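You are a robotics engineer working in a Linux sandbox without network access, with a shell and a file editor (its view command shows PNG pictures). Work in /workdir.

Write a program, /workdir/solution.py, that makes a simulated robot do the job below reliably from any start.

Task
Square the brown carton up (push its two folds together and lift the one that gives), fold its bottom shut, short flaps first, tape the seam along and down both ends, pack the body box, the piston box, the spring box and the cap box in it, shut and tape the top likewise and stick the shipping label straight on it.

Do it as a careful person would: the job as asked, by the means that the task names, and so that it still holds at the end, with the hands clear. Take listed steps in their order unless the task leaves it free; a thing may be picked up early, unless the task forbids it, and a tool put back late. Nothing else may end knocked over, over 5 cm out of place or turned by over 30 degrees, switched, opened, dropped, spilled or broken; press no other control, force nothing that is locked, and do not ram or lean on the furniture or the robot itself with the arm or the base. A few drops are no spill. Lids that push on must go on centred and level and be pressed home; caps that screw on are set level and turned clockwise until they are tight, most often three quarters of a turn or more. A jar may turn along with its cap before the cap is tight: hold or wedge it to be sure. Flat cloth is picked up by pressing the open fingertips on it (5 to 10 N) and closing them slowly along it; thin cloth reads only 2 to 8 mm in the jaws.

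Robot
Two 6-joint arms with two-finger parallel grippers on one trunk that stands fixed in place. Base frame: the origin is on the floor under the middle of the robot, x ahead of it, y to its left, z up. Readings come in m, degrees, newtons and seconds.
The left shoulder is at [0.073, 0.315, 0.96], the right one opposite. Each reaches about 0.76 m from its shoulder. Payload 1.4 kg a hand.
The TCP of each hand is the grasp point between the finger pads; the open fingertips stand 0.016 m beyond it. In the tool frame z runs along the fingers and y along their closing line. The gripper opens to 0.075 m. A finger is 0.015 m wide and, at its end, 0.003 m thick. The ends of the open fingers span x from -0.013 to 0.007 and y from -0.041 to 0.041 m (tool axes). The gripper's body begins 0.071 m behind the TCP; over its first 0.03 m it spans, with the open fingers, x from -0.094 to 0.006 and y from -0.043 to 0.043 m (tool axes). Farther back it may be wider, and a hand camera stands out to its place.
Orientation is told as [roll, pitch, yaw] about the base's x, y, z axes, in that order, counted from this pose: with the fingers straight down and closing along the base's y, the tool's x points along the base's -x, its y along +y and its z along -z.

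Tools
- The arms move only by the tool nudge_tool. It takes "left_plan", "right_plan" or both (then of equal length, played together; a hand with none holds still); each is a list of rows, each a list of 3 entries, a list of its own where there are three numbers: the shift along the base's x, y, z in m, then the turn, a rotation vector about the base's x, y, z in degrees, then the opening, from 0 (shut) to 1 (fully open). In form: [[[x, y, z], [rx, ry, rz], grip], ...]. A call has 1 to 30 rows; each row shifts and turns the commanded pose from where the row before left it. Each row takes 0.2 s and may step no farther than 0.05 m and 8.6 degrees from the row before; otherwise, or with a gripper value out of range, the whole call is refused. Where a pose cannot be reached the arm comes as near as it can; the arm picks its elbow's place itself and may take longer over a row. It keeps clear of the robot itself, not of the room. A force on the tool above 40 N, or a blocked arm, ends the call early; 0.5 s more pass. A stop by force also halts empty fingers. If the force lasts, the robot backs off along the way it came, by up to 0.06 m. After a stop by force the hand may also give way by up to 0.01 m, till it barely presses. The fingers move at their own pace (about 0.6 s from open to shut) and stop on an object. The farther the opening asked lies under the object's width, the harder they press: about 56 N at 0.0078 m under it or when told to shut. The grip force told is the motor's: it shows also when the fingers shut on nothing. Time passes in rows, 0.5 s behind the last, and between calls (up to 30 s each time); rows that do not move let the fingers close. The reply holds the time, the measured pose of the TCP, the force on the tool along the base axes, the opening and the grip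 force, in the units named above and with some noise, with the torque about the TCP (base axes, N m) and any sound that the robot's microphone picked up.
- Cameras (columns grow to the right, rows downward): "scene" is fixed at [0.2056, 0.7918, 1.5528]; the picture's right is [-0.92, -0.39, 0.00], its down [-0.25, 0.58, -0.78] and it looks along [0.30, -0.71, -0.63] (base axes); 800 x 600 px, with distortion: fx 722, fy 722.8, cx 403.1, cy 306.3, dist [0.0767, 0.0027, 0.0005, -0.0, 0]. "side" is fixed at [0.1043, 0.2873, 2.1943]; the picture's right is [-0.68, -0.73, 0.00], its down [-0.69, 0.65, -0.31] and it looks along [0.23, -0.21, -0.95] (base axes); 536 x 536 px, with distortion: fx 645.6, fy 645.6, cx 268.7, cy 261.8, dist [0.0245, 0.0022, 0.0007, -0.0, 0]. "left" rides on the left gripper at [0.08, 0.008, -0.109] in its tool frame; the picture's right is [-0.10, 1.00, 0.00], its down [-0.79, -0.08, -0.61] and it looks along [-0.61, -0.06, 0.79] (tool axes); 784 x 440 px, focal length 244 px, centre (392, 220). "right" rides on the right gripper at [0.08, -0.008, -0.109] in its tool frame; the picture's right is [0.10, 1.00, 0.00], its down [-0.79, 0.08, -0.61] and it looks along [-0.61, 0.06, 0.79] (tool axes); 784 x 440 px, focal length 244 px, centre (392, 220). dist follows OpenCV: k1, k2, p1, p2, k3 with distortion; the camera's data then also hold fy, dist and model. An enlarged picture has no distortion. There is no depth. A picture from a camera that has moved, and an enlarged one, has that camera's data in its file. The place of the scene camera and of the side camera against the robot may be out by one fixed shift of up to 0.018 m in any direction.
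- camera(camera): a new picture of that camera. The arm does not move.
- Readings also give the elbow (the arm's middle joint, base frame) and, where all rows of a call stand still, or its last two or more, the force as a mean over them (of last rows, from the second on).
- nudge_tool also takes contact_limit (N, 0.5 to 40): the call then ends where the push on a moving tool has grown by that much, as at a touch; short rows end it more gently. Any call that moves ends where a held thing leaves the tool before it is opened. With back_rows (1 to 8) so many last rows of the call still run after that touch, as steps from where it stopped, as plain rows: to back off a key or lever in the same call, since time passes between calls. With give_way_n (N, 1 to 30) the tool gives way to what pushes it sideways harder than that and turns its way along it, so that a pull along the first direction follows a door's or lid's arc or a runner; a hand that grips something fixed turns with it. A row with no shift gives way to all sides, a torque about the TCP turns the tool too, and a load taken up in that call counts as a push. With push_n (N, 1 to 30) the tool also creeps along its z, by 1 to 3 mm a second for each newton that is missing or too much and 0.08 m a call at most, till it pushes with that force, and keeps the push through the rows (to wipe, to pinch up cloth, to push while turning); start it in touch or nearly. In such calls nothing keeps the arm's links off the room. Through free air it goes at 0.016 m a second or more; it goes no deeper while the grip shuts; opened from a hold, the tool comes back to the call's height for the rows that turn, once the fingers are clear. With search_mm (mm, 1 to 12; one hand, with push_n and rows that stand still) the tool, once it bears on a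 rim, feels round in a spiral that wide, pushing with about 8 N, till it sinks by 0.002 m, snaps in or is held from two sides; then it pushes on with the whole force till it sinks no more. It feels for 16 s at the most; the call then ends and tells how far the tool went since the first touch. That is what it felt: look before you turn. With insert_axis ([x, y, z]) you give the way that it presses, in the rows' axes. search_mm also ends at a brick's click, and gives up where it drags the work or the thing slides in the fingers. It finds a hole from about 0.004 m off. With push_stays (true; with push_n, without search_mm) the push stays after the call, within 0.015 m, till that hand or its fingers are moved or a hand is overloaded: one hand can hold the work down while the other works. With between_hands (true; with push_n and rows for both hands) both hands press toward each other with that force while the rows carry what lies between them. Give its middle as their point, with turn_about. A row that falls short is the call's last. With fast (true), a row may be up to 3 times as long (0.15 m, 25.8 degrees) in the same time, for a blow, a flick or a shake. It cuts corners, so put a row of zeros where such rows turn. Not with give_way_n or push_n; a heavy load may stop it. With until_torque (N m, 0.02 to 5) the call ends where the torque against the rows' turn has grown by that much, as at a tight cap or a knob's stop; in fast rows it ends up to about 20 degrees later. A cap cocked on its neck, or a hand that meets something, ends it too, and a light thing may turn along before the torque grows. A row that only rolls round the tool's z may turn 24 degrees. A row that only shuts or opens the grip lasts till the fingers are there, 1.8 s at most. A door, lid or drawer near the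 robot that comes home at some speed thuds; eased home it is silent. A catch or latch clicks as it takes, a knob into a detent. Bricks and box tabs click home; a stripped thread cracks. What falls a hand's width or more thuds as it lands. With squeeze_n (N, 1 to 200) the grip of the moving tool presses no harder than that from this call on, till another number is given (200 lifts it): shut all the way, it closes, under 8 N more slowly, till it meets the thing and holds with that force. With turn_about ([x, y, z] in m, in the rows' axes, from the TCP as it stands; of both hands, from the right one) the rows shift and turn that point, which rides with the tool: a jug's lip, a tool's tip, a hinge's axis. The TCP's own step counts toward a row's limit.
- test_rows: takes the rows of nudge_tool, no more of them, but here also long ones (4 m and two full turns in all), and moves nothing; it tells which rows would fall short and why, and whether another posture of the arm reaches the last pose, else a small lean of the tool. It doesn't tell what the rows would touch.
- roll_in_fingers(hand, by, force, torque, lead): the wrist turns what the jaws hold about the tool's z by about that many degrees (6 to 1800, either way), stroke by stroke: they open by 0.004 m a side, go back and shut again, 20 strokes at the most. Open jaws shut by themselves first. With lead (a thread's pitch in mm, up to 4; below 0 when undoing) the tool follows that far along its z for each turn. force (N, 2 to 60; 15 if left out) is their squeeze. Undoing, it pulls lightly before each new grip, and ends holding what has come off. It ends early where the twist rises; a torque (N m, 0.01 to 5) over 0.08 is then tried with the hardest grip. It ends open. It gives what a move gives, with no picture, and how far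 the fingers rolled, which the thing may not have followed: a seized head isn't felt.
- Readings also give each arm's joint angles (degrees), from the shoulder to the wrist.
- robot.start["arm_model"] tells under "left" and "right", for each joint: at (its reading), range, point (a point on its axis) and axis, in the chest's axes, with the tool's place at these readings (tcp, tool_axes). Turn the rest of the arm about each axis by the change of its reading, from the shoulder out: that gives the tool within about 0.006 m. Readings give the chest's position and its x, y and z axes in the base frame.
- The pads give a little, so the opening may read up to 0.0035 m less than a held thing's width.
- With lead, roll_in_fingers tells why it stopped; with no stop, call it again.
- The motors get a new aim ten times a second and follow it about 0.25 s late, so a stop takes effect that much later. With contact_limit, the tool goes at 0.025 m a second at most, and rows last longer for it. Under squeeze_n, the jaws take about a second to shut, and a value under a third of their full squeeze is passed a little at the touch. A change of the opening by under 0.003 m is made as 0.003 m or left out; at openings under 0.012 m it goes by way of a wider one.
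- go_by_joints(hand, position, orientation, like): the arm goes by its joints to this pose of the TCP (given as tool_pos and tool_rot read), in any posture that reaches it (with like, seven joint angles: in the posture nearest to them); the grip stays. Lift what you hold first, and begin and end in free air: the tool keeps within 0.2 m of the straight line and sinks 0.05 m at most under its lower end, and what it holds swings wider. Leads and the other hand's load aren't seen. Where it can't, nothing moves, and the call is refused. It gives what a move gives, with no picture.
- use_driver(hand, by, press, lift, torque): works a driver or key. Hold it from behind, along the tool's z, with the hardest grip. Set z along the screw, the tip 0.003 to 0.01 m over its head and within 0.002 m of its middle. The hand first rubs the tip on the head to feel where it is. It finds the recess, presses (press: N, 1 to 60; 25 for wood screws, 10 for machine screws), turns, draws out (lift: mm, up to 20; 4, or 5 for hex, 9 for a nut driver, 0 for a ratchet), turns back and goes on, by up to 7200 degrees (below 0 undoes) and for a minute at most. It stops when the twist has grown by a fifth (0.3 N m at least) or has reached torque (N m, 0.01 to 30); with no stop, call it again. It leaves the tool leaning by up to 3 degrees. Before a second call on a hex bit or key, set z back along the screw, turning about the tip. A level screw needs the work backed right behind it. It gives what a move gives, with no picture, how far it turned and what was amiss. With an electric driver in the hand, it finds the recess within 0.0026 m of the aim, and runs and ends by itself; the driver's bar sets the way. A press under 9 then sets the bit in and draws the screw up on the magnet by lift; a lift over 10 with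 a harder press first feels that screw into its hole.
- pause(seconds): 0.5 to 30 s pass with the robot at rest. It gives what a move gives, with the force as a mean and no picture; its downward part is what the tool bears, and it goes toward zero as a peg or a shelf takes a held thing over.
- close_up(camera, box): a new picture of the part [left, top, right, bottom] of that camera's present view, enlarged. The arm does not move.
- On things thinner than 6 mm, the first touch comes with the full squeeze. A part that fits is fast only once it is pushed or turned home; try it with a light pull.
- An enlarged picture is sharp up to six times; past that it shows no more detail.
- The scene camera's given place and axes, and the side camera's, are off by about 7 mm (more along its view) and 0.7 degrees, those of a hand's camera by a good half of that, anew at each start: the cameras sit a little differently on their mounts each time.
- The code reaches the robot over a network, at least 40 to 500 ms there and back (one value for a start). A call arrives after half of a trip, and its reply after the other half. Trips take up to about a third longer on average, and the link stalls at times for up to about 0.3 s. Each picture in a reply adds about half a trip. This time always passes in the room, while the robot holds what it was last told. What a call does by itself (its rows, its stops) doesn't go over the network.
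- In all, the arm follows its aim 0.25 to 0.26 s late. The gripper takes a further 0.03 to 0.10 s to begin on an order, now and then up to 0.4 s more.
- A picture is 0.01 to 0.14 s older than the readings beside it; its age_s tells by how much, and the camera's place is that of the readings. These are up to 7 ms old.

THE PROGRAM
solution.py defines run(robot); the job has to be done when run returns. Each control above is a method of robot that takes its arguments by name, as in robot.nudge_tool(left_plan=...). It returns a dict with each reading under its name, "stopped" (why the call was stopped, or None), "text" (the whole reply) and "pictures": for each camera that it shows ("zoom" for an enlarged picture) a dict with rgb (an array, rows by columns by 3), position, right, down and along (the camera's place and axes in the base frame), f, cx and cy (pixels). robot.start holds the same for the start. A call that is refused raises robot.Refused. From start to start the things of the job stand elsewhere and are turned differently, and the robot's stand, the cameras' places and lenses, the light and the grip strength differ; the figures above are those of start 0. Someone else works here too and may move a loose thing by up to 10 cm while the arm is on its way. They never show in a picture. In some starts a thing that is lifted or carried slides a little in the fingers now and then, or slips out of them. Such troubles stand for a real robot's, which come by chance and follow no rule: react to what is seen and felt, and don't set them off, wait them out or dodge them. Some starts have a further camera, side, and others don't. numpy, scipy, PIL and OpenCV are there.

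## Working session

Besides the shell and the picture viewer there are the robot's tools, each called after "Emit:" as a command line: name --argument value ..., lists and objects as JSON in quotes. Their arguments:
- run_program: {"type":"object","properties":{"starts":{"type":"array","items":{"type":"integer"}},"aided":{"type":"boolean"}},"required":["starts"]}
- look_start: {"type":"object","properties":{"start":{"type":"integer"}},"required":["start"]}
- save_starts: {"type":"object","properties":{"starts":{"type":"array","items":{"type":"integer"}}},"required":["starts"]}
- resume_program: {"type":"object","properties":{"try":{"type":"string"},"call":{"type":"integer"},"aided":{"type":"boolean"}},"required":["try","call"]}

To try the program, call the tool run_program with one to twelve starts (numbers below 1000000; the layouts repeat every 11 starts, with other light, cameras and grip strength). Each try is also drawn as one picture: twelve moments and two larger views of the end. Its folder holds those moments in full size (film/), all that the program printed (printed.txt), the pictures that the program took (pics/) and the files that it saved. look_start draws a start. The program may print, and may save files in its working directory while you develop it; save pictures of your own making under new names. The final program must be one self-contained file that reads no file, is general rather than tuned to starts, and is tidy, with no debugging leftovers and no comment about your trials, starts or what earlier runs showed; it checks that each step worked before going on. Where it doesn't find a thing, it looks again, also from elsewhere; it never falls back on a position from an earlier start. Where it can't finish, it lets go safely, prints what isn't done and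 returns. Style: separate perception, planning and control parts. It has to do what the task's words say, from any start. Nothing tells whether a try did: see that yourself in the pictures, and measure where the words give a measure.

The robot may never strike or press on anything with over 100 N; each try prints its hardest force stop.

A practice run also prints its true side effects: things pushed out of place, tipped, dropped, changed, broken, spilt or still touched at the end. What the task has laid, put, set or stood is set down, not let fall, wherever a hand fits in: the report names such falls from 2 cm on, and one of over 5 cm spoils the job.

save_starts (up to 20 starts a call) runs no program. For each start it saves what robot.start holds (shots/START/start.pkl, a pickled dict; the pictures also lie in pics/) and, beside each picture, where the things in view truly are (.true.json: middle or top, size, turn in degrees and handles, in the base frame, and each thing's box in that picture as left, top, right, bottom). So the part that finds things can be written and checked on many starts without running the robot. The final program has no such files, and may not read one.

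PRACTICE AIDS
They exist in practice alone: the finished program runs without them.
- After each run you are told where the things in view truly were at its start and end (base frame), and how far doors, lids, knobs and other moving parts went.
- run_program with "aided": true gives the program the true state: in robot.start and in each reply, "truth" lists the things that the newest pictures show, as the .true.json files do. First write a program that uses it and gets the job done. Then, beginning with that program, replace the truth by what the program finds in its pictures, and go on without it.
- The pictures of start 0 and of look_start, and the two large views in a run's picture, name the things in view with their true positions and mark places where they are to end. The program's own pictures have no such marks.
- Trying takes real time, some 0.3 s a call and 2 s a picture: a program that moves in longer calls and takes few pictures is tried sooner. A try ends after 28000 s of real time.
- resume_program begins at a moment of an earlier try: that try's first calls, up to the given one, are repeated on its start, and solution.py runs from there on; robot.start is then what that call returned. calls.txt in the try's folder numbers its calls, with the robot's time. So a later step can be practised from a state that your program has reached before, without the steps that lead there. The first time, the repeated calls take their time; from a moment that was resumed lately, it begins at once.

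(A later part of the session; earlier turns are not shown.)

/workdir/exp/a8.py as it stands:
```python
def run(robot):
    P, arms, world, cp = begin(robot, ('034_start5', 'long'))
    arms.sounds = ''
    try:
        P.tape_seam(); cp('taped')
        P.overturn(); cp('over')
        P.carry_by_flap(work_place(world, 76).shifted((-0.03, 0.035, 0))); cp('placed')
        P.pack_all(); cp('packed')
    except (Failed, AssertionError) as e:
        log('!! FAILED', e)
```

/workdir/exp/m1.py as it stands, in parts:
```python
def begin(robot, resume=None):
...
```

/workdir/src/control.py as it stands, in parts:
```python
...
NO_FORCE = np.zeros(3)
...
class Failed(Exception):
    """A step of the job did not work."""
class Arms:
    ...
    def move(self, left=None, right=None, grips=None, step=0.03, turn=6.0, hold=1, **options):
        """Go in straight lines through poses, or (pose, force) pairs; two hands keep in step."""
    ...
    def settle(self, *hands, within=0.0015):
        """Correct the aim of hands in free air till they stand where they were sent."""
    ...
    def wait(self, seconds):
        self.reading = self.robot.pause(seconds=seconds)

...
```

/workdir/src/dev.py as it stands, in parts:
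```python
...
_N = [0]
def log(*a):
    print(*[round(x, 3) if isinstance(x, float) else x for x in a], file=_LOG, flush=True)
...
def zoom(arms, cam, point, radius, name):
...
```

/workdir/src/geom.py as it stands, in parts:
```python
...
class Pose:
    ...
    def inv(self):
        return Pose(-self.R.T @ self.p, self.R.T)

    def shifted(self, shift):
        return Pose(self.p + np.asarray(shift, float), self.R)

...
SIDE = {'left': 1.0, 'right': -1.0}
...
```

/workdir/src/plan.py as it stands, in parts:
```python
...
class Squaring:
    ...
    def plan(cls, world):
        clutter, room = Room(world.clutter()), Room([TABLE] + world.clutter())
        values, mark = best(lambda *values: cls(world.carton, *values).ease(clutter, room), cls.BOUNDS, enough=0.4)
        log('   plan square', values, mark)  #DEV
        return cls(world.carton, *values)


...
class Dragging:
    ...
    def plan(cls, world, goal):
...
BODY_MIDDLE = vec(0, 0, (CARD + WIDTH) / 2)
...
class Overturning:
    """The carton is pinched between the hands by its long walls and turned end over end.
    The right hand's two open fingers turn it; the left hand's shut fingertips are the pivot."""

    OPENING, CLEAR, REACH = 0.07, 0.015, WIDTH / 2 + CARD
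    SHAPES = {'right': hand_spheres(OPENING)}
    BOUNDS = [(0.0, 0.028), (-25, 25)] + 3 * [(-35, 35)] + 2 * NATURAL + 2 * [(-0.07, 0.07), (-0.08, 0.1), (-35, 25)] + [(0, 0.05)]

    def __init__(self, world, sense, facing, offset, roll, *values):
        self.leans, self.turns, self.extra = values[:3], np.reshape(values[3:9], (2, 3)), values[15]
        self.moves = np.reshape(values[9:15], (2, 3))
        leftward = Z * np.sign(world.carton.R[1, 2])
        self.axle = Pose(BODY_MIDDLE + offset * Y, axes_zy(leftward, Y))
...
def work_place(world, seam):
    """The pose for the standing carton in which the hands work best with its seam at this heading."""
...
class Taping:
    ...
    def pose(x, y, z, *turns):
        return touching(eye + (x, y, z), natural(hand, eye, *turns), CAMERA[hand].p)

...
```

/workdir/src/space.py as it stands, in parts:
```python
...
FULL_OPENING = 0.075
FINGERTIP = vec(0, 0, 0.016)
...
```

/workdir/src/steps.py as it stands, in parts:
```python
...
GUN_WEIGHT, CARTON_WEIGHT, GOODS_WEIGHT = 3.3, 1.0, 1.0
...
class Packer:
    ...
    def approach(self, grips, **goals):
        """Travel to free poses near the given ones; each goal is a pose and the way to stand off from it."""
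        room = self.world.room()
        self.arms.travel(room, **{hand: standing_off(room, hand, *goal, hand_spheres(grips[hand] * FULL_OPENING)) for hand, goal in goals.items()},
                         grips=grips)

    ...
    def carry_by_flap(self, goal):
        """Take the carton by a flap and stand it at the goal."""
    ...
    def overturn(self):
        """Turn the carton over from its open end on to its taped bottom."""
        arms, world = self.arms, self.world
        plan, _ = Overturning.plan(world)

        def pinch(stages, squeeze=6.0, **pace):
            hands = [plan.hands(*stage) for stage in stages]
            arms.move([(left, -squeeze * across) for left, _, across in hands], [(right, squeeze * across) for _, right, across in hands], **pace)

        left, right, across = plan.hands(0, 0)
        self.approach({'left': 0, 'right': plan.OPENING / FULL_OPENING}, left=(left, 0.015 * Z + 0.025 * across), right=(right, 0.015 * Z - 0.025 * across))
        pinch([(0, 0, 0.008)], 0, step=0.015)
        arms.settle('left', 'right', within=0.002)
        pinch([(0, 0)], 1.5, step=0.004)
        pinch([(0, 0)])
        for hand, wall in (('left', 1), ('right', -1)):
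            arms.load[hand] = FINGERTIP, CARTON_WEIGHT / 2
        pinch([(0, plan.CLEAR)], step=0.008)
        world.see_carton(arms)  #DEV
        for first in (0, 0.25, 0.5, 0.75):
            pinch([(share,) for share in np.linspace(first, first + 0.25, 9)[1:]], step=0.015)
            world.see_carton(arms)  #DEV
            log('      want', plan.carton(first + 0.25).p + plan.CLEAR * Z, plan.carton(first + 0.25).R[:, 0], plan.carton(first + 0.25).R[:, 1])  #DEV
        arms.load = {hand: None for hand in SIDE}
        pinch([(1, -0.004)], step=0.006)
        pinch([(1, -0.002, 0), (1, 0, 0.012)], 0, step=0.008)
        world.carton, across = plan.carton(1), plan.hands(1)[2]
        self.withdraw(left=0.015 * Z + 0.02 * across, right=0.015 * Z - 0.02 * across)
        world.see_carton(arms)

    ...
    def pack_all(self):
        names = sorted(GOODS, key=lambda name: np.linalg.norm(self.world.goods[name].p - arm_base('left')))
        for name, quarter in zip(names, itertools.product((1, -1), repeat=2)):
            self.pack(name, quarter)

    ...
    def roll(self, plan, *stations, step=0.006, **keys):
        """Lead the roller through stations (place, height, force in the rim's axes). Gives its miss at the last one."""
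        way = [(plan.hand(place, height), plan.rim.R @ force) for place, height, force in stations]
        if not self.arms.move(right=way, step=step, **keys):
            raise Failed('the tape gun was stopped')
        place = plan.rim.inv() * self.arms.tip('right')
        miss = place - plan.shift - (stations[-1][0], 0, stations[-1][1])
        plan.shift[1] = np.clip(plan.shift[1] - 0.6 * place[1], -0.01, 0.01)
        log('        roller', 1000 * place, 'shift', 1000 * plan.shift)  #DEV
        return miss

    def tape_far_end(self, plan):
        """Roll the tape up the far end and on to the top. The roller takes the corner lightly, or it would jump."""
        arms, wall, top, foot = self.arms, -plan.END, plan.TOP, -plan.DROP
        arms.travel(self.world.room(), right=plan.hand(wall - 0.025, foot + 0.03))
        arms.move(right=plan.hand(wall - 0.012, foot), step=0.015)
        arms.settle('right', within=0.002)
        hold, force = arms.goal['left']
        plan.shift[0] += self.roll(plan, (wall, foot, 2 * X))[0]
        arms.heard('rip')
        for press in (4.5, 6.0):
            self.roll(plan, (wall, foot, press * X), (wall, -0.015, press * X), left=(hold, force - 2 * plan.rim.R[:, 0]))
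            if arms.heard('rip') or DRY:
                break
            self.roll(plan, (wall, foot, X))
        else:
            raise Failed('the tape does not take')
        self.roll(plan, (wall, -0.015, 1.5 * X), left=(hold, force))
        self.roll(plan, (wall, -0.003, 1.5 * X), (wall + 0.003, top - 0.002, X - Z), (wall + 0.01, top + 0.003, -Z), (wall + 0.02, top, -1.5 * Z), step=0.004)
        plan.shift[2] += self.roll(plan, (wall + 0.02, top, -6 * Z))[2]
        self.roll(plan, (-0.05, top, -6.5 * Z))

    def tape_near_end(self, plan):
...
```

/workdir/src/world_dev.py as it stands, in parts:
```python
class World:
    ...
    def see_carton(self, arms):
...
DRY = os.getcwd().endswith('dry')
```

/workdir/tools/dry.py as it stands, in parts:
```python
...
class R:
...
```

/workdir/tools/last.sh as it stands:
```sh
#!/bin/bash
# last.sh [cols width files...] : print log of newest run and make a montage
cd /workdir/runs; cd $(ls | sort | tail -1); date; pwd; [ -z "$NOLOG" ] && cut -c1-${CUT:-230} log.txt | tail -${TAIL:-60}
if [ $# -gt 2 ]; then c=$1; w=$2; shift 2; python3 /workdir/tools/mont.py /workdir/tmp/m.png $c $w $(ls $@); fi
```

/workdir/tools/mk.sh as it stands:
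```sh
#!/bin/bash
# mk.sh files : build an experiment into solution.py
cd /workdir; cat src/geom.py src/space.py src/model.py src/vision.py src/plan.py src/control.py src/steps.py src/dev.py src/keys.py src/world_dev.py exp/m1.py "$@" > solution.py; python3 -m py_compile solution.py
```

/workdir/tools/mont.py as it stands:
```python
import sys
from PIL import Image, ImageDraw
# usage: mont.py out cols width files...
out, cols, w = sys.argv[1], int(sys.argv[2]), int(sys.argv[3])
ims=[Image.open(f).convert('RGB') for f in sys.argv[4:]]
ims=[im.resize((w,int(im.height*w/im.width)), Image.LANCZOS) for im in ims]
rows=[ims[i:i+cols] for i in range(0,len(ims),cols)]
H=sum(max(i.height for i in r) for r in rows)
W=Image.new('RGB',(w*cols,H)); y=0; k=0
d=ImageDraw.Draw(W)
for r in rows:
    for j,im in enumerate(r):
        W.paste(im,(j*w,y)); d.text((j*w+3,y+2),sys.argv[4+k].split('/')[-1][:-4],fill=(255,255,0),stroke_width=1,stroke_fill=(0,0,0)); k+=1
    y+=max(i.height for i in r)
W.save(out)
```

```bash
cd /workdir && TAIL=260 CUT=150 tools/last.sh 3 426 'z*.png' | grep -v -e put_gun -e settle -e take_gun -e 'plan ' | head -150
```

```text
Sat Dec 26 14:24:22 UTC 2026
/workdir/runs/038_start5
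217 set_grip t344 R 479 -198 769 e 1 0 -2/0 -0 0 F -0 0 -0 w22
219 tape_far t356 R 648 -56 1076 e -1 -1 -9/-0 2 0 F 0 -0 -4 w22
220 tape_far t358 R 638 -53 1041 e 2 -2 -15/-0 2 -0 F 2 -1 -4 w22
224 roll t361 R 626 -48 1058 e 1 -2 2/0 -1 -0 F 4 -1 -5 w22
        roller [-120.461    0.125  -52.915] shift [ 0.    -0.075  0.   ]
225 roll t364 L 406 36 930 e -3 5 -2/1 0 1 F -3 3 18 w28 | R 628 -46 1093 e -1 1 -3/0 1 0 F 4 -2 -5 w22
   ! 225  ['heard: rip, rip']
        roller [-117.09    -0.33   -17.503] shift [-3.461  0.123  0.   ]
226 roll t365 L 404 36 929 e -4 4 -3/1 1 0 F -2 2 17 w28 | R 628 -47 1096 e -0 0 -0/0 0 0 F 2 -1 -5 w22
        roller [-119.858   -0.427  -14.94 ] shift [-3.461  0.379  0.   ]
227 roll t369 R 609 -43 1122 e 4 -4 1/-0 -1 -1 F 3 0 -2 w22
        roller [-109.633    0.503    9.287] shift [-3.461  0.077  0.   ]
228 roll t370 R 610 -43 1114 e 5 -4 -6/-1 -2 -1 F 3 -0 -1 w22
        roller [-113.917    3.692    1.77 ] shift [-3.461 -2.138  0.   ]
229 roll t373 R 583 -42 1091 e 33 -25 -24/-3 -6 -7 F 9 -2 -6 w22
   ! 229  ['heard: rip']
        roller [-116.255   13.77   -23.039] shift [ -3.461 -10.     -7.23 ]
230 push t375 L 403 37 936 e -0 1 7/-0 -1 0 F -1 0 5 w28
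231 tape_sea t380 L 513 74 945 e -0 3 26/-2 -3 -1 F -4 2 25 w0
232 roll t385 R 487 -5 1076 e 30 -29 -37/-5 2 -9 F 5 -4 -3 w22
        roller [-38.007  29.978 -34.823] shift [ -3.461 -10.     -7.23 ]
233 roll t389 R 389 27 1066 e 36 -34 -28/-6 1 -11 F 4 -5 -1 w22
        roller [  1.318  45.734 -22.678] shift [ -3.461 -10.     -7.23 ]
234 roll t393 R 264 82 1009 e -7 -9 -54/-7 10 -0 F 1 -0 -4 w22
   ! 234  ['heard: snap']
        roller [112.647  28.367 -65.674] shift [ -3.461 -10.     -7.23 ]
235 roll t394 R 270 87 1037 e -2 -4 -26/-3 3 -0 F -0 -0 -5 w22
        roller [ 95.702   5.249 -29.434] shift [ -3.461 -10.     -7.23 ]
236 roll t398 R 236 102 1001 e -0 -1 3/1 0 0 F -0 0 -4 w22
        roller [124.084 -10.238 -58.506] shift [ -3.461  -3.857 -38.434]
238 roll t400 R 252 90 1002 e 9 -5 4/0 -2 -2 F 0 2 -4 w22
        roller [ 99.91    0.548 -52.817] shift [ -3.461  -4.186 -38.434]
239 roll t402 L 515 76 941 e 2 5 22/-1 -3 -0 F -0 2 23 w0 | R 277 78 983 e 21 -12 4/-1 -4 -5 F 0 0 -3 w22
        roller [ 66.905  12.478 -64.811] shift [-17.09  -10.    -38.434]
240 roll t404 R 279 83 965 e 21 -13 0/-1 -4 -5 F 0 -1 -3 w22
        roller [ 66.586   9.144 -83.336] shift [-17.09  -10.    -38.434]
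   carton [0.404 0.081 0.863] x [ 0.44 -0.9   0.  ] y [-0.02 -0.01 -1.  ] open 87 kb=90 fb=53 lb=90 rb=90 n 9 fit 0.0015
      gun true-FK [-0.007 -0.     0.004] roller in rim [-0.06   0.093 -0.084] ['red tape gun']
244 tape_nea t406 R 298 74 986 e 20 -14 3/-1 -4 -5 F -2 -0 -5 w22
        tilt 46 [ 66.628   7.071 -82.496]
245 tape_nea t407 R 312 68 998 e 19 -15 4/-1 -4 -5 F -4 -2 -5 w22
        tilt 40 [ 66.766   5.414 -81.491]
246 tape_nea t408 R 323 66 1011 e 14 -12 8/0 -5 -4 F -4 -1 -4 w22
        tilt 34 [ 73.088  -1.923 -78.77 ]
247 tape_nea t409 R 339 62 1026 e 14 -10 15/1 -5 -4 F -4 -2 -3 w22
        tilt 28 [ 74.391 -10.014 -72.877]
!! FAILED the tape is not cut
```

View /workdir/tmp/m.png

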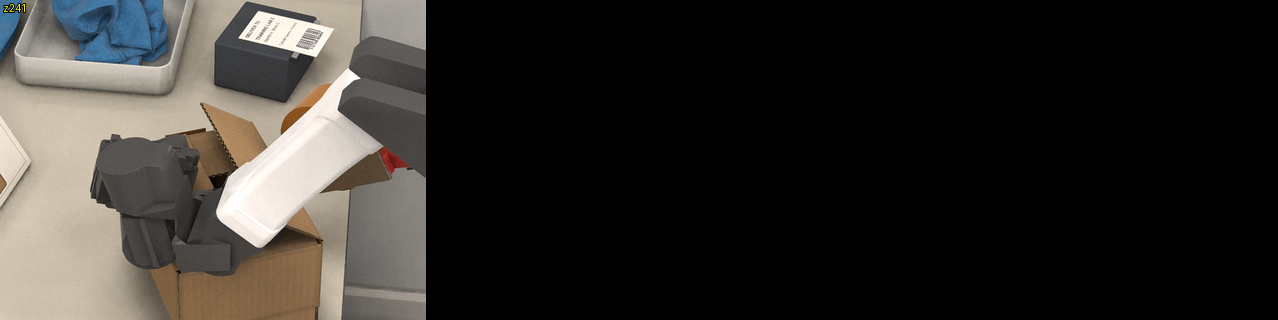

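```bash
cd /workdir && python3 - <<'E'
p='src/steps.py'; s=open(p).read()
s=s.replace("""        log('        roller', 1000 * place, 'shift', 1000 * plan.shift)  #DEV
""","""        log('        roller', 1000 * place, 'shift', 1000 * plan.shift)  #DEV
        if np.linalg.norm(miss) > 0.02 and not DRY:
            raise Failed('the roller has left its way')
""")
s=s.replace("""        plan.shift[0] += self.roll(plan, (wall, foot, 2 * X))[0]
""","""        self.roll(plan, (wall, foot, 2 * X))
""")
s=s.replace("""            self.roll(plan, (wall, foot, press * X), (wall, -0.015, press * X), left=(hold, force - 2 * plan.rim.R[:, 0]))
""","""            plan.shift[0] += self.roll(plan, (wall, foot, press * X), (wall, -0.015, press * X), left=(hold, force - 2 * plan.rim.R[:, 0]))[0]
""")
s=s.replace("""        self.roll(plan, (wall, -0.003, 1.5 * X), (wall + 0.003, top - 0.002, X - Z), (wall + 0.01, top + 0.003, -Z), (wall + 0.02, top, -1.5 * Z), step=0.004)
        plan.shift[2] += self.roll(plan, (wall + 0.02, top, -6 * Z))[2]
        self.roll(plan, (-0.05, top, -6.5 * Z))
""","""        self.roll(plan, (wall - 0.002, -0.003, NO_FORCE), (wall, top + 0.003, NO_FORCE), (wall + 0.01, top + 0.008, NO_FORCE), (wall + 0.022, top + 0.006, NO_FORCE))
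        arms.settle('right', within=0.002)
        if self.roll(plan, (wall + 0.024, top, -2.5 * Z))[0] < -0.008:
            raise Failed('the roller is not on the top')
        plan.shift[2] += self.roll(plan, (wall + 0.027, top, -5 * Z), (-0.05, top, -6.5 * Z))[2]
""")
open(p,'w').write(s)
E
tools/mk.sh exp/a8.py && python3 tools/dry.py 5 | tail -1
```

```text
start 5 calls 244 t 372
```

Emit:
resume_program --try "034_start5" --call 213 --aided true

```text
start 5: the program crashed; ended at 484 s after 66 calls; force stops 0; side effects: carton back bottom is still touched; picture: runs/039_start5/film.png
truly, at the start (base frame, m): brown carton middle [0.545, 0.173, 0.742], turned -88.0 degrees; body box middle [0.437, 0.437, 0.762], turned -88.0 degrees; brown carton inside top [0.503, 0.172, 0.818], turned -88.0 degrees; piston box middle [0.437, 0.349, 0.762], turned -93.0 degrees; spring box middle [0.559, 0.437, 0.762], turned -91.0 degrees; cap box middle [0.559, 0.349, 0.762], turned -87.0 degrees; shipping label middle [0.433, -0.351, 0.815], turned -106.0 degrees; brown carton back bottom flap middle [0.464, 0.021, 0.751], turned to 0.0 degrees (shut 90.0, open 0.0); brown carton right bottom flap middle [0.468, -0.009, 0.744], turned to -0.0 degrees (shut 90.0, open 0.0); brown carton front bottom flap middle [0.459, 0.171, 0.742], turned to 0.0 degrees (shut 90.0, open 0.0); brown carton left bottom flap middle [0.462, 0.201, 0.748], turned to 0.0 degrees (shut 90.0, open 0.0); brown carton back wall middle [0.55, 0.023, 0.751], turned to 178.0 degrees (shut 90.0, open 0.0); brown carton left wall middle [0.544, 0.203, 0.748], turned to 2.0 degrees (shut 90.0, open 0.0); red tape gun middle [0.538, -0.175, 0.769], turned -2.0 degrees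; grey goods tray middle [0.498, 0.393, 0.745], turned -90.0 degrees; brown carton back top flap middle [0.636, 0.026, 0.751], turned to 0.0 degrees (shut 90.0, open 0.0)
truly, at the end (base frame, m): brown carton middle [0.468, 0.029, 0.888], turned 0.0 degrees; body box middle [0.437, 0.437, 0.762], turned -88.0 degrees; brown carton inside top [0.468, 0.113, 0.913], turned 0.0 degrees; piston box middle [0.437, 0.349, 0.762], turned -93.0 degrees; spring box middle [0.559, 0.437, 0.762], turned -91.0 degrees; cap box middle [0.559, 0.349, 0.762], turned -87.0 degrees; shipping label middle [0.433, -0.351, 0.815], turned -106.0 degrees; brown carton back bottom flap middle [0.472, 0.152, 0.911], turned to 90.2 degrees (shut 90.0, open 0.0); brown carton right bottom flap middle [0.539, 0.115, 0.915], turned to 89.9 degrees (shut 90.0, open 0.0); brown carton front top flap middle [0.468, 0.011, 0.803], turned to -1.0 degrees (shut 90.0, open 0.0); brown carton back wall middle [0.472, 0.18, 0.856], turned to 91.5 degrees (shut 90.0, open 0.0); brown carton right wall middle [0.577, 0.105, 0.872], turned to 88.5 degrees (shut 90.0, open 0.0); brown carton front bottom flap middle [0.468, 0.077, 0.927], turned to 90.2 degrees (shut 90.0, open 0.0); brown carton left bottom flap middle [0.402, 0.113, 0.916], turned to 89.9 degrees (shut 90.0, open 0.0); brown carton back top flap middle [0.472, 0.154, 0.775], turned to 13.5 degrees (shut 90.0, open 0.0); brown carton right top flap middle [0.577, 0.088, 0.791], turned to 0.5 degrees (shut 90.0, open 0.0)
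truly, parts that move: brown carton back bottom flap turns from 90 (shut) to 0 (open) degrees: 0 at the start, 0 to 90.3 on the way, 90.2 at the end; brown carton right bottom flap turns from 90 (shut) to 0 (open) degrees: -0 at the start, -0 to 90.2 on the way, 89.9 at the end; brown carton front bottom flap turns from 90 (shut) to 0 (open) degrees: 0 at the start, 0 to 90.3 on the way, 90.2 at the end; brown carton left bottom flap turns from 90 (shut) to 0 (open) degrees: 0 at the start, 0 to 90.1 on the way, 89.9 at the end; brown carton back wall turns from 90 (shut) to 0 (open) degrees: 178 at the start, 91.5 to 178 on the way, 91.5 at the end; brown carton left wall turns from 90 (shut) to 0 (open) degrees: 2 at the start, 2 to 88.5 on the way, 88.5 at the end; brown carton back top flap turns from 90 (shut) to 0 (open) degrees: 0 at the start, 0 to 18.3 on the way, 13.5 at the end; brown carton left top flap turns from 90 (shut) to 0 (open) degrees: -0 at the start, -0 to -0 on the way, -0 at the end
Traceback (most recent call last):
  File "solution.py", line 2083, in run
    P.carry_by_flap(work_place(world, 76).shifted((-0.03, 0.035, 0))); cp('placed')
    ~~~~~~~~~~~~~~~^^^^^^^^^^^^^^^^^^^^^^^^^^^^^^^^^^^^^^^^^^^^^^^^^^
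  File "solution.py", line 1621, in carry_by_flap
    plan, _ = FlapCarrying.plan(world, goal)
              ~~~~~~~~~~~~~~~~~^^^^^^^^^^^^^
  File "solution.py", line 956, in plan
    (hand, wall, facing), values, mark = max(options, key=lambda option: option[2])
                                         ~~~^^^^^^^^^^^^^^^^^^^^^^^^^^^^^^^^^^^^^^^
ValueError: max() iterable argument is empty
```

```bash
cd /workdir && TAIL=300 CUT=150 tools/last.sh 3 426 'z*.png' | grep -v -e put_gun -e settle -e take_gun -e 'plan ' -e take_goo | head -150
```

```text
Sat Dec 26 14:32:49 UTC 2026
/workdir/runs/039_start5
217 set_grip t344 R 480 -199 769 e 2 -0 -2/0 -0 -0 F -1 -1 1 w22
219 tape_far t357 R 615 -45 1083 e -1 -2 -8/-0 2 0 F 1 -0 -3 w22
220 tape_far t358 R 605 -42 1050 e 1 -3 -11/-1 2 -0 F 1 1 -5 w22
222 roll t360 R 593 -37 1060 e 0 -2 -1/-0 -1 -0 F 4 -1 -5 w22
        roller [-120.671    1.574  -55.53 ] shift [ 0.    -0.945  0.   ]
223 roll t363 L 406 36 930 e -3 4 -2/1 0 0 F -3 1 19 w28 | R 595 -35 1091 e 1 -2 -9/-0 1 -1 F 2 -2 -6 w22
   ! 223  ['heard: rip']
        roller [-117.097    1.573  -24.039] shift [ 0.    -1.888  0.   ]
224 roll t364 L 404 36 929 e -4 4 -3/1 0 0 F -2 2 18 w28 | R 596 -35 1094 e 2 -2 -6/-0 0 -1 F 0 -2 -5 w22
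        roller [-119.47     0.447  -21.05 ] shift [-0.097 -2.156  0.   ]
225 roll t367 R 569 -23 1127 e -1 1 -3/-0 1 0 F 3 1 -3 w22
        roller [-91.169  -1.284  12.087] shift [-0.097 -1.386  0.   ]
229 roll t370 R 569 -24 1124 e 1 0 -0/-0 -0 -0 F 2 1 0 w22
        roller [-95.282  -2.383   8.746] shift [-0.097  0.044  0.   ]
230 roll t373 R 524 -10 1122 e 3 -2 -2/-0 -1 -1 F 2 -0 1 w22
   ! 230  ['heard: rip, rip']
        roller [-56.456   0.849   6.862] shift [-0.097 -0.465  0.   ]
231 push t375 L 407 36 934 e 3 -0 5/-1 -1 1 F 2 -2 2 w28
232 tape_sea t380 L 512 72 918 e -2 1 -2/-0 1 0 F -2 1 16 w0
233 roll t385 R 431 22 1113 e 1 -2 -2/-0 -0 -1 F 1 0 2 w22
   ! 233  ['heard: rip, rip']
        roller [-2.916  2.999  5.541] shift [-0.097 -2.265 -2.138]
234 roll t389 R 334 57 1090 e 2 -4 -1/-0 0 -1 F 1 -0 2 w22
   ! 234  ['heard: rip, rip, rip']
        roller [47.943  2.634  4.949] shift [-0.097 -3.845 -2.138]
235 roll t393 R 257 87 1058 e 2 -3 -2/-0 0 -1 F 0 -0 2 w22
   ! 235  ['heard: rip, rip, rip']
        roller [90.765  1.009  4.559] shift [-0.097 -4.45  -2.138]
236 roll t394 R 256 89 1059 e 0 -2 -0/0 -0 -1 F -0 -1 -2 w22
        roller [92.149 -2.042  6.552] shift [-0.097 -3.225 -2.138]
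237 roll t397 R 220 100 1025 e -1 -2 0/0 0 -0 F 0 -0 -3 w22
        roller [127.658  -0.457 -25.553] shift [-0.097 -2.951 -2.448]
241 roll t401 R 231 99 1026 e 1 0 1/-0 -1 -0 F -2 0 -4 w22
   ! 241  ['heard: rip']
        roller [113.51   -4.109 -20.827] shift [-0.097 -0.486 -2.448]
242 roll t402 L 511 72 918 e -3 1 -2/-0 1 -0 F 1 -2 17 w0 | R 232 97 1013 e -0 2 6/1 -1 -0 F -4 2 -4 w22
   ! 242  ['heard: rip']
        roller [111.874  -4.625 -33.651] shift [-3.49   2.29  -2.448]
243 roll t404 R 231 95 998 e -0 2 6/1 -2 -0 F -4 2 -2 w22
   ! 243  ['heard: rip']
        roller [111.673  -2.577 -48.975] shift [-3.49   3.836 -2.448]
   carton [ 0.455 -0.065  0.863] x [ 0.94 -0.35  0.  ] y [ 0.  0. -1.] open 88 kb=90 fb=90 lb=90 rb=90 kt=2 n 9 fit 0.0021
      gun true-FK [-0.007  0.005  0.004] roller in rim [ 0.112  0.001 -0.049] ['red tape gun']
247 tape_nea t406 R 260 81 1027 e -1 1 7/1 -1 0 F -3 2 -5 w22
        tilt 46 [112.033  -1.535 -48.542]
248 tape_nea t407 R 275 76 1039 e -0 1 8/1 -2 0 F -4 2 -6 w22
   ! 248  ['heard: snap']
        tilt 40 [112.763  -1.545 -47.438]
249 push t408 L 512 72 918 e 0 0 0/-0 0 0 F 2 -2 16 w0 | R 272 78 1041 e -3 2 2/0 -0 1 F -0 0 -5 w22
250 tape_nea t411 R 244 85 1126 e -1 -1 6/1 -0 0 F 2 0 -5 w22
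251 push t413 L 512 72 921 e -0 0 3/-1 -1 -0 F -1 0 4 w0
252 tape_sea t414 L 509 73 968 e -2 0 -3/0 1 -0 F 1 -0 0 w0
257 set_grip t428 R 479 -205 771 e -0 -4 2/0 0 -0 F 0 -0 1 w53
   carton [ 0.455 -0.064  0.863] x [ 0.94 -0.34  0.  ] y [ 0. -0. -1.] open 88 kb=90 fb=90 lb=90 rb=90 kt=2 n 9 fit 0.0018
      gun true-FK [-0.001 -0.    -0.074] roller in rim [ 0.132  0.186 -0.068] ['red tape gun']
== checkpoint taped call 260
261 approach t460 L 521 120 879 e -2 -0 -2/-0 0 0 F -2 1 1 w0 | R 440 -108 877 e 0 -2 0/-0 -0 0 F 1 -1 -1 w70
262 pinch t462 L 515 105 861 e -2 1 -5/-0 1 -0 F 2 0 -0 w0 | R 444 -92 859 e -2 -3 -3/0 1 -0 F -1 -1 -1 w70
264 pinch t464 L 511 94 866 e -4 -3 0/-0 1 -0 F 0 2 -1 w0 | R 451 -79 864 e 2 3 3/0 -1 0 F -2 -1 -0 w70
265 pinch t465 L 510 93 867 e -5 -5 1/-0 1 -0 F 2 6 -1 w0 | R 451 -78 865 e 3 4 3/0 -1 1 F -2 -6 0 w70
266 pinch t466 L 509 93 878 e -5 -4 -3/0 1 -0 F 1 6 -2 w0 | R 453 -78 884 e 4 4 7/1 -2 0 F -2 -6 -1 w70
   carton [ 0.454 -0.062  0.872] x [ 0.94 -0.35 -0.04] y [-0.05 -0.02 -1.  ] open 88 kb=90 fb=90 lb=90 rb=90 n 10 fit 0.0016
268 pinch t470 L 521 101 936 e -11 -17 8/-3 2 -2 F 2 -1 -0 w0 | R 502 -59 925 e 1 10 6/0 -2 0 F -0 -1 1 w70
   carton [ 0.482 -0.049  0.863] x [ 1.    0.08 -0.  ] y [-0. -0. -1.] open 88 kb=90 fb=90 lb=90 rb=90 n 10 fit 0.0020
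      want [ 0.51  -0.052  0.925] [ 0.699 -0.11  -0.707] [-0.698  0.109 -0.707]
270 pinch t474 L 526 103 924 e -8 -31 46/-9 -1 -5 F 0 0 8 w0 | R 533 -48 888 e -1 8 17/1 -4 1 F 0 -2 2 w70
   carton [ 0.486 -0.036  0.863] x [0.99 0.12 0.  ] y [ 0.  0. -1.] open 88 kb=90 fb=90 lb=90 rb=90 kt=3 n 10 fit 0.0017
      want [ 0.54  -0.037  0.872] [ 0. -0. -1.] [-1.     0.011 -0.   ]
272 pinch t477 L 519 119 927 e 2 -28 42/-6 -5 -5 F 2 1 5 w0 | R 525 -28 893 e -6 14 13/2 -3 3 F 0 -2 0 w70
   carton [ 0.465 -0.013  0.863] x [ 1.   -0.01 -0.  ] y [-0. -0. -1.] open 88 kb=90 fb=90 lb=90 rb=90 kt=6 n 10 fit 0.0019
      want [ 0.536 -0.022  0.874] [-0.706 -0.044 -0.707] [-0.706 -0.044  0.707]
274 pinch t479 L 516 130 918 e 29 -29 99/-13 -16 -8 F -1 4 18 w0 | R 502 -20 817 e -7 9 1/3 1 2 F -2 -3 1 w70
   carton [0.468 0.001 0.863] x [1. 0. 0.] y [ 0.   -0.02 -1.  ] open 88 kb=90 fb=90 lb=90 rb=90 kt=16 ft=-5 n 10 fit 0.0016
      want [ 0.507 -0.01   0.807] [-0.996 -0.087 -0.   ] [-0.  0.  1.]
276 pinch t481 L 517 130 915 e 30 -29 115/-14 -17 -9 F -5 7 23 w0 | R 502 -20 816 e -7 10 18/3 1 2 F -5 -8 4 w69
277 pinch t483 L 518 140 916 e 32 -31 111/-12 -17 -9 F -1 -3 20 w0 | R 512 -39 810 e 2 2 9/1 -1 1 F -0 1 1 w70
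278 withdraw t484 L 518 169 919 e 34 -22 100/-11 -17 -7 F -1 0 18 w0 | R 512 -60 819 e -0 0 0/-0 -1 1 F 0 0 -1 w70
   carton [0.468 0.029 0.887] x [1. 0. 0.] y [ 0.   -0.2  -0.98] open 88 kb=90 fb=90 lb=90 rb=90 kt=14 n 10 fit 0.0019
== checkpoint over call 279
```

View /workdir/tmp/m.png

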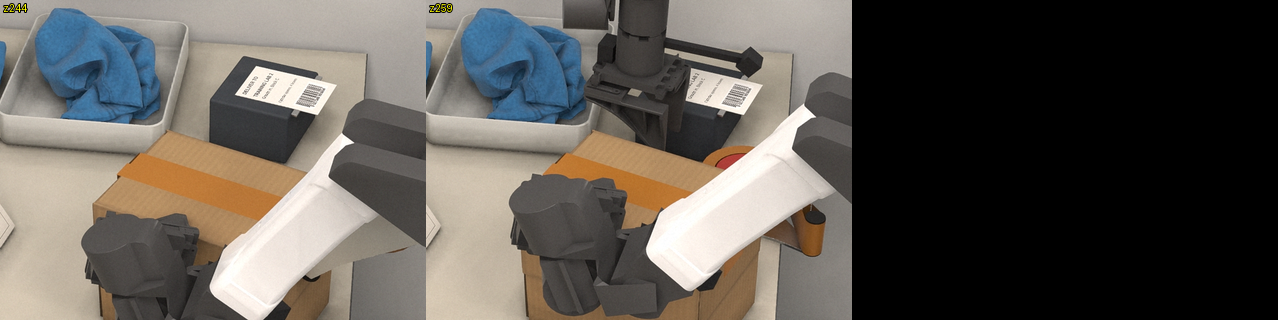

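```bash
cd /workdir
cat > exp/a9.py <<'E'
def run(robot):
    P, arms, world, cp = begin(robot, ('039_start5', 'taped'))
    try:
        plan, _ = Overturning.plan(world)
        def pinch(stages, squeeze=6.0, **pace):
            hands = [plan.hands(*stage) for stage in stages]
            arms.move([(left, -squeeze * across) for left, _, across in hands], [(right, squeeze * across) for _, right, across in hands], **pace)
        def where():
            world.see_carton(arms); c = (world.carton * plan.axle).inv()
            log('      tips', *[(1000 * (c * (arms.pose(h) * p))).round() for h, p in (('left', FINGERTIP), ('right', FINGERTIP + 0.035 * Y), ('right', FINGERTIP - 0.035 * Y))])
        left, right, across = plan.hands(0, 0)
        P.approach({'left': 0, 'right': plan.OPENING / FULL_OPENING}, left=(left, 0.015 * Z + 0.025 * across), right=(right, 0.015 * Z - 0.025 * across))
        pinch([(0, 0, 0.008)], 0, step=0.015)
        arms.settle('left', 'right', within=0.002)
        P.plan = plan; cp('ready')
        pinch([(0, 0)], 1.5, step=0.004)
        pinch([(0, 0)], 9); where()
        for hand in SIDE: arms.load[hand] = FINGERTIP, CARTON_WEIGHT / 2
        pinch([(0, plan.CLEAR)], 9, step=0.008); where()
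        arms.wait(4); where()
        for share in np.arange(0.04, 0.5, 0.04):
            pinch([(share,)], 9, step=0.015, hold=0); where()
            if 0.07 < share < 0.2: zoom(arms, 'scene', world.carton * BODY_MIDDLE + 0.03 * Z, 0.17, 'z%03d' % _N[0])
    except (Failed, AssertionError) as e:
        log('!! FAILED', e)
E
tools/mk.sh exp/a9.py && python3 tools/dry.py 5 | tail -1
```

```text
start 5 calls 40 t 28
```

Emit:
resume_program --try "039_start5" --call 260 --aided true

```text
start 5: the program ran to its end; ended at 489 s after 40 calls; force stops 0; side effects: carton is still touched; carton back is still touched; picture: runs/040_start5/film.png
truly, at the start (base frame, m): brown carton middle [0.545, 0.173, 0.742], turned -88.0 degrees; body box middle [0.437, 0.437, 0.762], turned -88.0 degrees; brown carton inside top [0.503, 0.172, 0.818], turned -88.0 degrees; piston box middle [0.437, 0.349, 0.762], turned -93.0 degrees; spring box middle [0.559, 0.437, 0.762], turned -91.0 degrees; cap box middle [0.559, 0.349, 0.762], turned -87.0 degrees; shipping label middle [0.433, -0.351, 0.815], turned -106.0 degrees; brown carton back bottom flap middle [0.464, 0.021, 0.751], turned to 0.0 degrees (shut 90.0, open 0.0); brown carton right bottom flap middle [0.468, -0.009, 0.744], turned to -0.0 degrees (shut 90.0, open 0.0); brown carton front bottom flap middle [0.459, 0.171, 0.742], turned to 0.0 degrees (shut 90.0, open 0.0); brown carton left bottom flap middle [0.462, 0.201, 0.748], turned to 0.0 degrees (shut 90.0, open 0.0); brown carton back wall middle [0.55, 0.023, 0.751], turned to 178.0 degrees (shut 90.0, open 0.0); brown carton left wall middle [0.544, 0.203, 0.748], turned to 2.0 degrees (shut 90.0, open 0.0); red tape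 gun middle [0.538, -0.175, 0.769], turned -2.0 degrees; grey goods tray middle [0.498, 0.393, 0.745], turned -90.0 degrees; brown carton back top flap middle [0.636, 0.026, 0.751], turned to 0.0 degrees (shut 90.0, open 0.0)
truly, at the end (base frame, m): brown carton middle [0.536, -0.037, 0.88], turned -1.0 degrees; body box middle [0.437, 0.437, 0.762], turned -88.0 degrees; piston box middle [0.437, 0.349, 0.762], turned -93.0 degrees; spring box middle [0.559, 0.437, 0.762], turned -91.0 degrees; cap box middle [0.559, 0.349, 0.762], turned -87.0 degrees; shipping label middle [0.433, -0.351, 0.815], turned -106.0 degrees; brown carton back wall middle [0.542, 0.117, 0.877], turned to 91.5 degrees (shut 90.0, open 0.0); brown carton back bottom flap middle [0.587, 0.077, 0.888], turned to 90.0 degrees (shut 90.0, open 0.0); brown carton front bottom flap middle [0.584, -0.001, 0.891], turned to 90.2 degrees (shut 90.0, open 0.0); brown carton front top flap middle [0.452, -0.034, 0.859], turned to -0.1 degrees (shut 90.0, open 0.0); brown carton back top flap middle [0.458, 0.119, 0.856], turned to 1.4 degrees (shut 90.0, open 0.0); brown carton left bottom flap middle [0.565, 0.038, 0.955], turned to 89.9 degrees (shut 90.0, open 0.0); brown carton right bottom flap middle [0.599, 0.039, 0.822], turned to 89.9 degrees (shut 90.0, open 0.0); brown carton left wall middle [0.513, 0.04, 0.982], turned to 88.5 degrees (shut 90.0, open 0.0); brown carton right wall middle [0.565, 0.039, 0.774], turned to 88.5 degrees (shut 90.0, open 0.0); brown carton left top flap middle [0.433, 0.043, 0.962], turned to 0.0 degrees (shut 90.0, open 0.0)
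truly, parts that move: brown carton back bottom flap turns from 90 (shut) to 0 (open) degrees: 0 at the start, 0 to 90.3 on the way, 90 at the end; brown carton right bottom flap turns from 90 (shut) to 0 (open) degrees: -0 at the start, -0 to 90.2 on the way, 89.9 at the end; brown carton front bottom flap turns from 90 (shut) to 0 (open) degrees: 0 at the start, 0 to 90.3 on the way, 90.2 at the end; brown carton left bottom flap turns from 90 (shut) to 0 (open) degrees: 0 at the start, 0 to 90.1 on the way, 89.9 at the end; brown carton back wall turns from 90 (shut) to 0 (open) degrees: 178 at the start, 91.5 to 178 on the way, 91.5 at the end; brown carton left wall turns from 90 (shut) to 0 (open) degrees: 2 at the start, 2 to 88.5 on the way, 88.5 at the end; brown carton back top flap turns from 90 (shut) to 0 (open) degrees: 0 at the start, 0 to 2.1 on the way, 1.4 at the end; brown carton left top flap turns from 90 (shut) to 0 (open) degrees: -0 at the start, -0 to -0 on the way, 0 at the end
```

```bash
cd /workdir && TAIL=300 CUT=150 tools/last.sh 3 426 'z*.png' | grep -v -e put_gun -e settle -e take_gun -e 'plan ' -e take_goo | sed 's/open 88.*//' | head -70
```

```text
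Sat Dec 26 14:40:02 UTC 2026
/workdir/runs/040_start5
261 approach t462 L 521 121 879 e -2 0 -2/-0 0 -0 F -1 -0 -0 w0 | R 441 -108 876 e 1 -3 -0/-0 0 0 F 2 0 -0 w70
262 pinch t464 L 515 105 863 e -2 0 -3/-0 0 0 F 3 0 0 w0 | R 444 -92 859 e -1 -3 -2/-0 0 -0 F 1 -0 1 w70
== checkpoint ready call 265
266 pinch t467 L 512 94 869 e -2 -3 4/-1 1 -0 F 0 0 1 w0 | R 453 -79 865 e 4 2 3/0 -1 0 F -2 -2 1 w70
267 pinch t469 L 512 91 871 e -3 -6 5/-1 1 -1 F 3 8 -0 w0 | R 453 -77 866 e 5 5 5/1 -1 0 F -4 -8 0 w70
   carton [ 0.456 -0.062  0.863] x [ 0.94 -0.35 -0.  ] y [ 0.  0. -1.] 
      tips [ 5. -5. 74.] [-33.  -2. -79.] [ 37.   0. -78.]
269 pinch t470 L 510 91 882 e -4 -6 1/-1 1 -1 F 3 7 0 w0 | R 453 -77 886 e 5 5 9/1 -2 1 F -3 -7 -1 w70
   carton [ 0.456 -0.062  0.882] x [ 0.93 -0.35 -0.11] y [-0.12 -0.01 -0.99] 
      tips [ 4. -7. 74.] [-32.   1. -78.] [ 38.  -6. -77.]
   carton [ 0.456 -0.062  0.882] x [ 0.93 -0.35 -0.11] y [-0.12 -0.01 -0.99] 
      tips [ 4. -7. 74.] [-31.   1. -78.] [ 38.  -6. -77.]
273 pinch t476 L 514 96 890 e -4 -4 -4/1 1 -0 F 2 7 -2 w0 | R 464 -74 901 e 5 7 12/2 -3 1 F -4 -9 1 w70
   carton [ 0.469 -0.059  0.899] x [ 0.95 -0.29 -0.14] y [-0.16 -0.07 -0.98] 
      tips [ 4. -7. 73.] [-36.  -1. -78.] [ 34.  -2. -77.]
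275 pinch t477 L 517 99 904 e -4 -5 -3/0 1 -1 F 3 7 -3 w0 | R 471 -73 910 e 3 6 11/1 -2 1 F -3 -7 1 w70
   carton [ 0.478 -0.059  0.906] x [ 0.96 -0.25 -0.15] y [-0.17 -0.03 -0.99] 
      tips [ 4. -7. 74.] [-40.  -7. -78.] [ 30.   1. -77.]
279 pinch t478 L 521 102 917 e -3 -5 2/-0 1 -1 F 1 8 -2 w0 | R 479 -72 916 e 3 5 8/1 -2 1 F -1 -7 1 w70
   carton [ 0.485 -0.057  0.913] x [ 0.96 -0.23 -0.18] y [-0.18  0.01 -0.98] 
      tips [ 4. -7. 74.] [-38. -10. -78.] [ 30.   5. -77.]
282 pinch t480 L 523 105 923 e -4 -6 0/-0 1 -1 F 1 7 -1 w0 | R 484 -71 916 e 0 4 3/0 -0 1 F -4 -8 0 w70
   carton [ 0.49  -0.056  0.914] x [ 0.93 -0.2  -0.31] y [-0.31  0.07 -0.95] 
      tips [ 3. -7. 74.] [-38. -10. -78.] [ 30.   5. -77.]
285 pinch t481 L 527 108 929 e -3 -6 2/-0 1 -1 F 3 7 -1 w0 | R 493 -68 921 e 1 4 4/-0 -1 1 F -1 -6 1 w70
   carton [ 0.499 -0.053  0.921] x [ 0.89 -0.17 -0.42] y [-0.42  0.07 -0.91] 
      tips [ 1. -8. 74.] [-38.  -9. -78.] [ 31.   5. -77.]
287 pinch t482 L 529 111 929 e -3 -6 1/-0 1 -1 F 4 8 -0 w0 | R 499 -66 922 e 0 4 2/-0 -0 -0 F -2 -7 -1 w70
   carton [ 0.506 -0.051  0.922] x [ 0.83 -0.14 -0.54] y [-0.54  0.07 -0.84] 
      tips [ 0. -8. 74.] [-38.  -9. -77.] [ 31.   5. -76.]
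289 pinch t483 L 531 114 930 e -3 -6 2/-1 0 -1 F 1 7 -1 w0 | R 508 -63 922 e 1 4 2/-0 -0 -0 F -3 -7 -0 w70
   carton [ 0.513 -0.049  0.922] x [ 0.76 -0.11 -0.64] y [-0.64  0.07 -0.76] 
      tips [-1. -8. 74.] [-36. -11. -76.] [ 33.   4. -76.]
291 pinch t485 L 534 117 931 e -1 -6 6/-1 -0 -1 F 3 7 -1 w0 | R 514 -61 918 e -2 4 0/-0 0 1 F -3 -7 -0 w70
   carton [ 0.519 -0.047  0.918] x [ 0.67 -0.07 -0.74] y [-0.73  0.09 -0.67] 
      tips [-2. -8. 74.] [-36. -12. -76.] [ 32.   3. -76.]
293 pinch t486 L 535 118 927 e -1 -7 8/-1 -1 -1 F 3 8 0 w0 | R 518 -60 913 e -5 4 1/-0 0 2 F -1 -7 -1 w70
   carton [ 0.523 -0.045  0.912] x [ 0.57 -0.05 -0.82] y [-0.81  0.09 -0.57] 
      tips [-3. -8. 74.] [-36. -12. -76.] [ 32.   2. -76.]
295 pinch t487 L 535 121 918 e -1 -7 8/-1 -0 -1 F 2 7 -1 w0 | R 524 -57 905 e -4 4 2/-0 -0 2 F -2 -8 1 w70
   carton [ 0.529 -0.043  0.905] x [ 0.47 -0.03 -0.88] y [-0.88  0.05 -0.48] 
      tips [-4. -8. 74.] [-36. -12. -76.] [ 32.   3. -76.]
297 pinch t488 L 536 124 908 e -0 -6 9/-1 -1 -1 F 1 7 -1 w0 | R 526 -55 895 e -5 5 3/-0 -1 2 F -0 -6 1 w70
   carton [ 0.532 -0.04   0.893] x [ 0.36 -0.01 -0.93] y [-0.93  0.05 -0.36] 
      tips [-5. -7. 74.] [-37. -12. -77.] [ 32.   2. -77.]
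299 pinch t489 L 535 127 894 e 0 -6 8/-0 -1 -1 F -0 6 0 w0 | R 528 -52 881 e -5 5 2/0 -0 2 F -0 -7 1 w70
   carton [ 0.535 -0.037  0.879] x [ 0.24 -0.   -0.97] y [-0.97  0.03 -0.24] 
      tips [-5. -6. 74.] [-36. -12. -77.] [ 32.   2. -77.]
```

View /workdir/tmp/m.png

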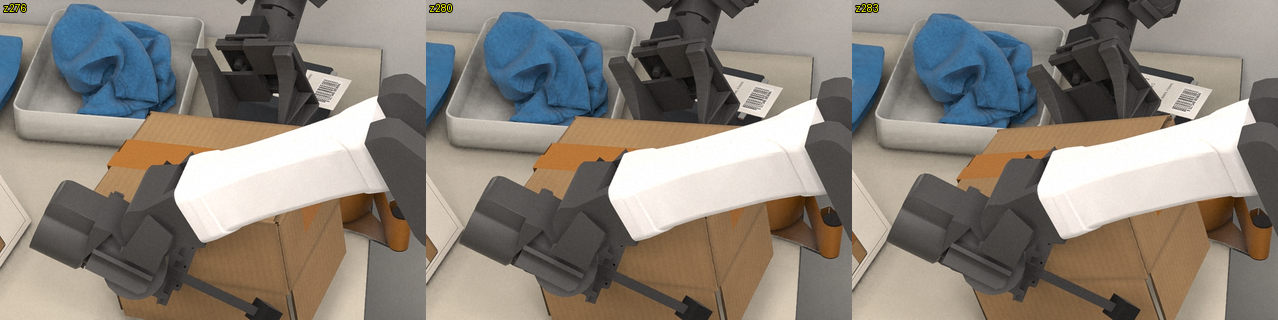

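```bash
cd /workdir && python3 - <<'E'
p='src/steps.py'; s=open(p).read()
s=s.replace("def pinch(stages, squeeze=6.0, **pace):","def pinch(stages, squeeze=10.0, **pace):")
s=s.replace("pinch([(share,) for share in np.linspace(first, first + 0.25, 9)[1:]], step=0.015)","pinch([(share,) for share in np.linspace(first, first + 0.25, 16)[1:]], step=0.01, hold=0)")
s=s.replace("""        for hand, wall in (('left', 1), ('right', -1)):
            arms.load[hand] = FINGERTIP, CARTON_WEIGHT / 2
""","""        arms.load = {hand: (FINGERTIP, CARTON_WEIGHT / 2) for hand in SIDE}
""")
open(p,'w').write(s)
p='src/plan.py'; s=open(p).read()
s=s.replace("OPENING, CLEAR, REACH = 0.07, 0.015,","OPENING, CLEAR, REACH = 0.075, 0.02,")
open(p,'w').write(s)
E
cat > exp/a8.py <<'E'
def run(robot):
    P, arms, world, cp = begin(robot, ('039_start5', 'taped'))
    try:
        P.overturn(); cp('over')
        P.carry_by_flap(work_place(world, 76).shifted((-0.03, 0.035, 0))); cp('placed')
        P.pack_all(); cp('packed')
    except (Failed, AssertionError) as e:
        log('!! FAILED', e)
E
tools/mk.sh exp/a8.py && python3 tools/dry.py 5 | tail -1
```

```text
start 5 calls 191 t 276
```

Emit:
resume_program --try "039_start5" --call 260 --aided true

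```text
start 5: the program crashed; ended at 491 s after 21 calls; force stops 0; side effects: none; picture: runs/041_start5/film.png
truly, at the start (base frame, m): brown carton middle [0.545, 0.173, 0.742], turned -88.0 degrees; body box middle [0.437, 0.437, 0.762], turned -88.0 degrees; brown carton inside top [0.503, 0.172, 0.818], turned -88.0 degrees; piston box middle [0.437, 0.349, 0.762], turned -93.0 degrees; spring box middle [0.559, 0.437, 0.762], turned -91.0 degrees; cap box middle [0.559, 0.349, 0.762], turned -87.0 degrees; shipping label middle [0.433, -0.351, 0.815], turned -106.0 degrees; brown carton back bottom flap middle [0.464, 0.021, 0.751], turned to 0.0 degrees (shut 90.0, open 0.0); brown carton right bottom flap middle [0.468, -0.009, 0.744], turned to -0.0 degrees (shut 90.0, open 0.0); brown carton front bottom flap middle [0.459, 0.171, 0.742], turned to 0.0 degrees (shut 90.0, open 0.0); brown carton left bottom flap middle [0.462, 0.201, 0.748], turned to 0.0 degrees (shut 90.0, open 0.0); brown carton back wall middle [0.55, 0.023, 0.751], turned to 178.0 degrees (shut 90.0, open 0.0); brown carton left wall middle [0.544, 0.203, 0.748], turned to 2.0 degrees (shut 90.0, open 0.0); red tape gun middle [0.538, -0.175, 0.769], turned -2.0 degrees; grey goods tray middle [0.498, 0.393, 0.745], turned -90.0 degrees; brown carton back top flap middle [0.636, 0.026, 0.751], turned to 0.0 degrees (shut 90.0, open 0.0)
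truly, at the end (base frame, m): brown carton middle [0.525, -0.012, 0.848], turned 95.0 degrees; body box middle [0.437, 0.437, 0.762], turned -88.0 degrees; brown carton inside top [0.561, 0.068, 0.85], turned 95.0 degrees; piston box middle [0.437, 0.349, 0.762], turned -93.0 degrees; spring box middle [0.559, 0.437, 0.762], turned -91.0 degrees; cap box middle [0.559, 0.349, 0.762], turned -87.0 degrees; shipping label middle [0.433, -0.351, 0.815], turned -106.0 degrees; brown carton back wall middle [0.513, 0.141, 0.849], turned to 91.5 degrees (shut 90.0, open 0.0); brown carton front top flap middle [0.439, -0.019, 0.848], turned to -0.1 degrees (shut 90.0, open 0.0); brown carton back top flap middle [0.427, 0.133, 0.849], turned to 1.4 degrees (shut 90.0, open 0.0); brown carton front bottom flap middle [0.57, 0.03, 0.849], turned to 90.2 degrees (shut 90.0, open 0.0); brown carton back bottom flap middle [0.564, 0.107, 0.848], turned to 90.0 degrees (shut 90.0, open 0.0); brown carton right bottom flap middle [0.563, 0.071, 0.78], turned to 89.9 degrees (shut 90.0, open 0.0); brown carton right wall middle [0.519, 0.068, 0.742], turned to 88.5 degrees (shut 90.0, open 0.0); brown carton right top flap middle [0.437, 0.061, 0.743], turned to 1.2 degrees (shut 90.0, open 0.0); brown carton left wall middle [0.519, 0.062, 0.955], turned to 88.5 degrees (shut 90.0, open 0.0)
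truly, parts that move: brown carton back bottom flap turns from 90 (shut) to 0 (open) degrees: 0 at the start, 0 to 90.2 on the way, 90 at the end; brown carton right bottom flap turns from 90 (shut) to 0 (open) degrees: -0 at the start, -0 to 89.9 on the way, 89.9 at the end; brown carton front bottom flap turns from 90 (shut) to 0 (open) degrees: 0 at the start, 0 to 90.2 on the way, 90.2 at the end; brown carton left bottom flap turns from 90 (shut) to 0 (open) degrees: 0 at the start, 0 to 89.9 on the way, 89.9 at the end; brown carton back wall turns from 90 (shut) to 0 (open) degrees: 178 at the start, 91.5 to 178 on the way, 91.5 at the end; brown carton left wall turns from 90 (shut) to 0 (open) degrees: 2 at the start, 2 to 88.5 on the way, 88.5 at the end; brown carton back top flap turns from 90 (shut) to 0 (open) degrees: 0 at the start, 0 to 2 on the way, 1.4 at the end; brown carton front top flap turns from 90 (shut) to 0 (open) degrees: -0.1 at the start, -0.1 to -0.1 on the way, -0.1 at the end
Traceback (most recent call last):
  File "solution.py", line 2080, in run
    P.carry_by_flap(work_place(world, 76).shifted((-0.03, 0.035, 0))); cp('placed')
    ~~~~~~~~~~~~~~~^^^^^^^^^^^^^^^^^^^^^^^^^^^^^^^^^^^^^^^^^^^^^^^^^^
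  File "solution.py", line 1621, in carry_by_flap
    plan, _ = FlapCarrying.plan(world, goal)
              ~~~~~~~~~~~~~~~~~^^^^^^^^^^^^^
  File "solution.py", line 956, in plan
    (hand, wall, facing), values, mark = max(options, key=lambda option: option[2])
                                         ~~~^^^^^^^^^^^^^^^^^^^^^^^^^^^^^^^^^^^^^^^
ValueError: max() iterable argument is empty
```

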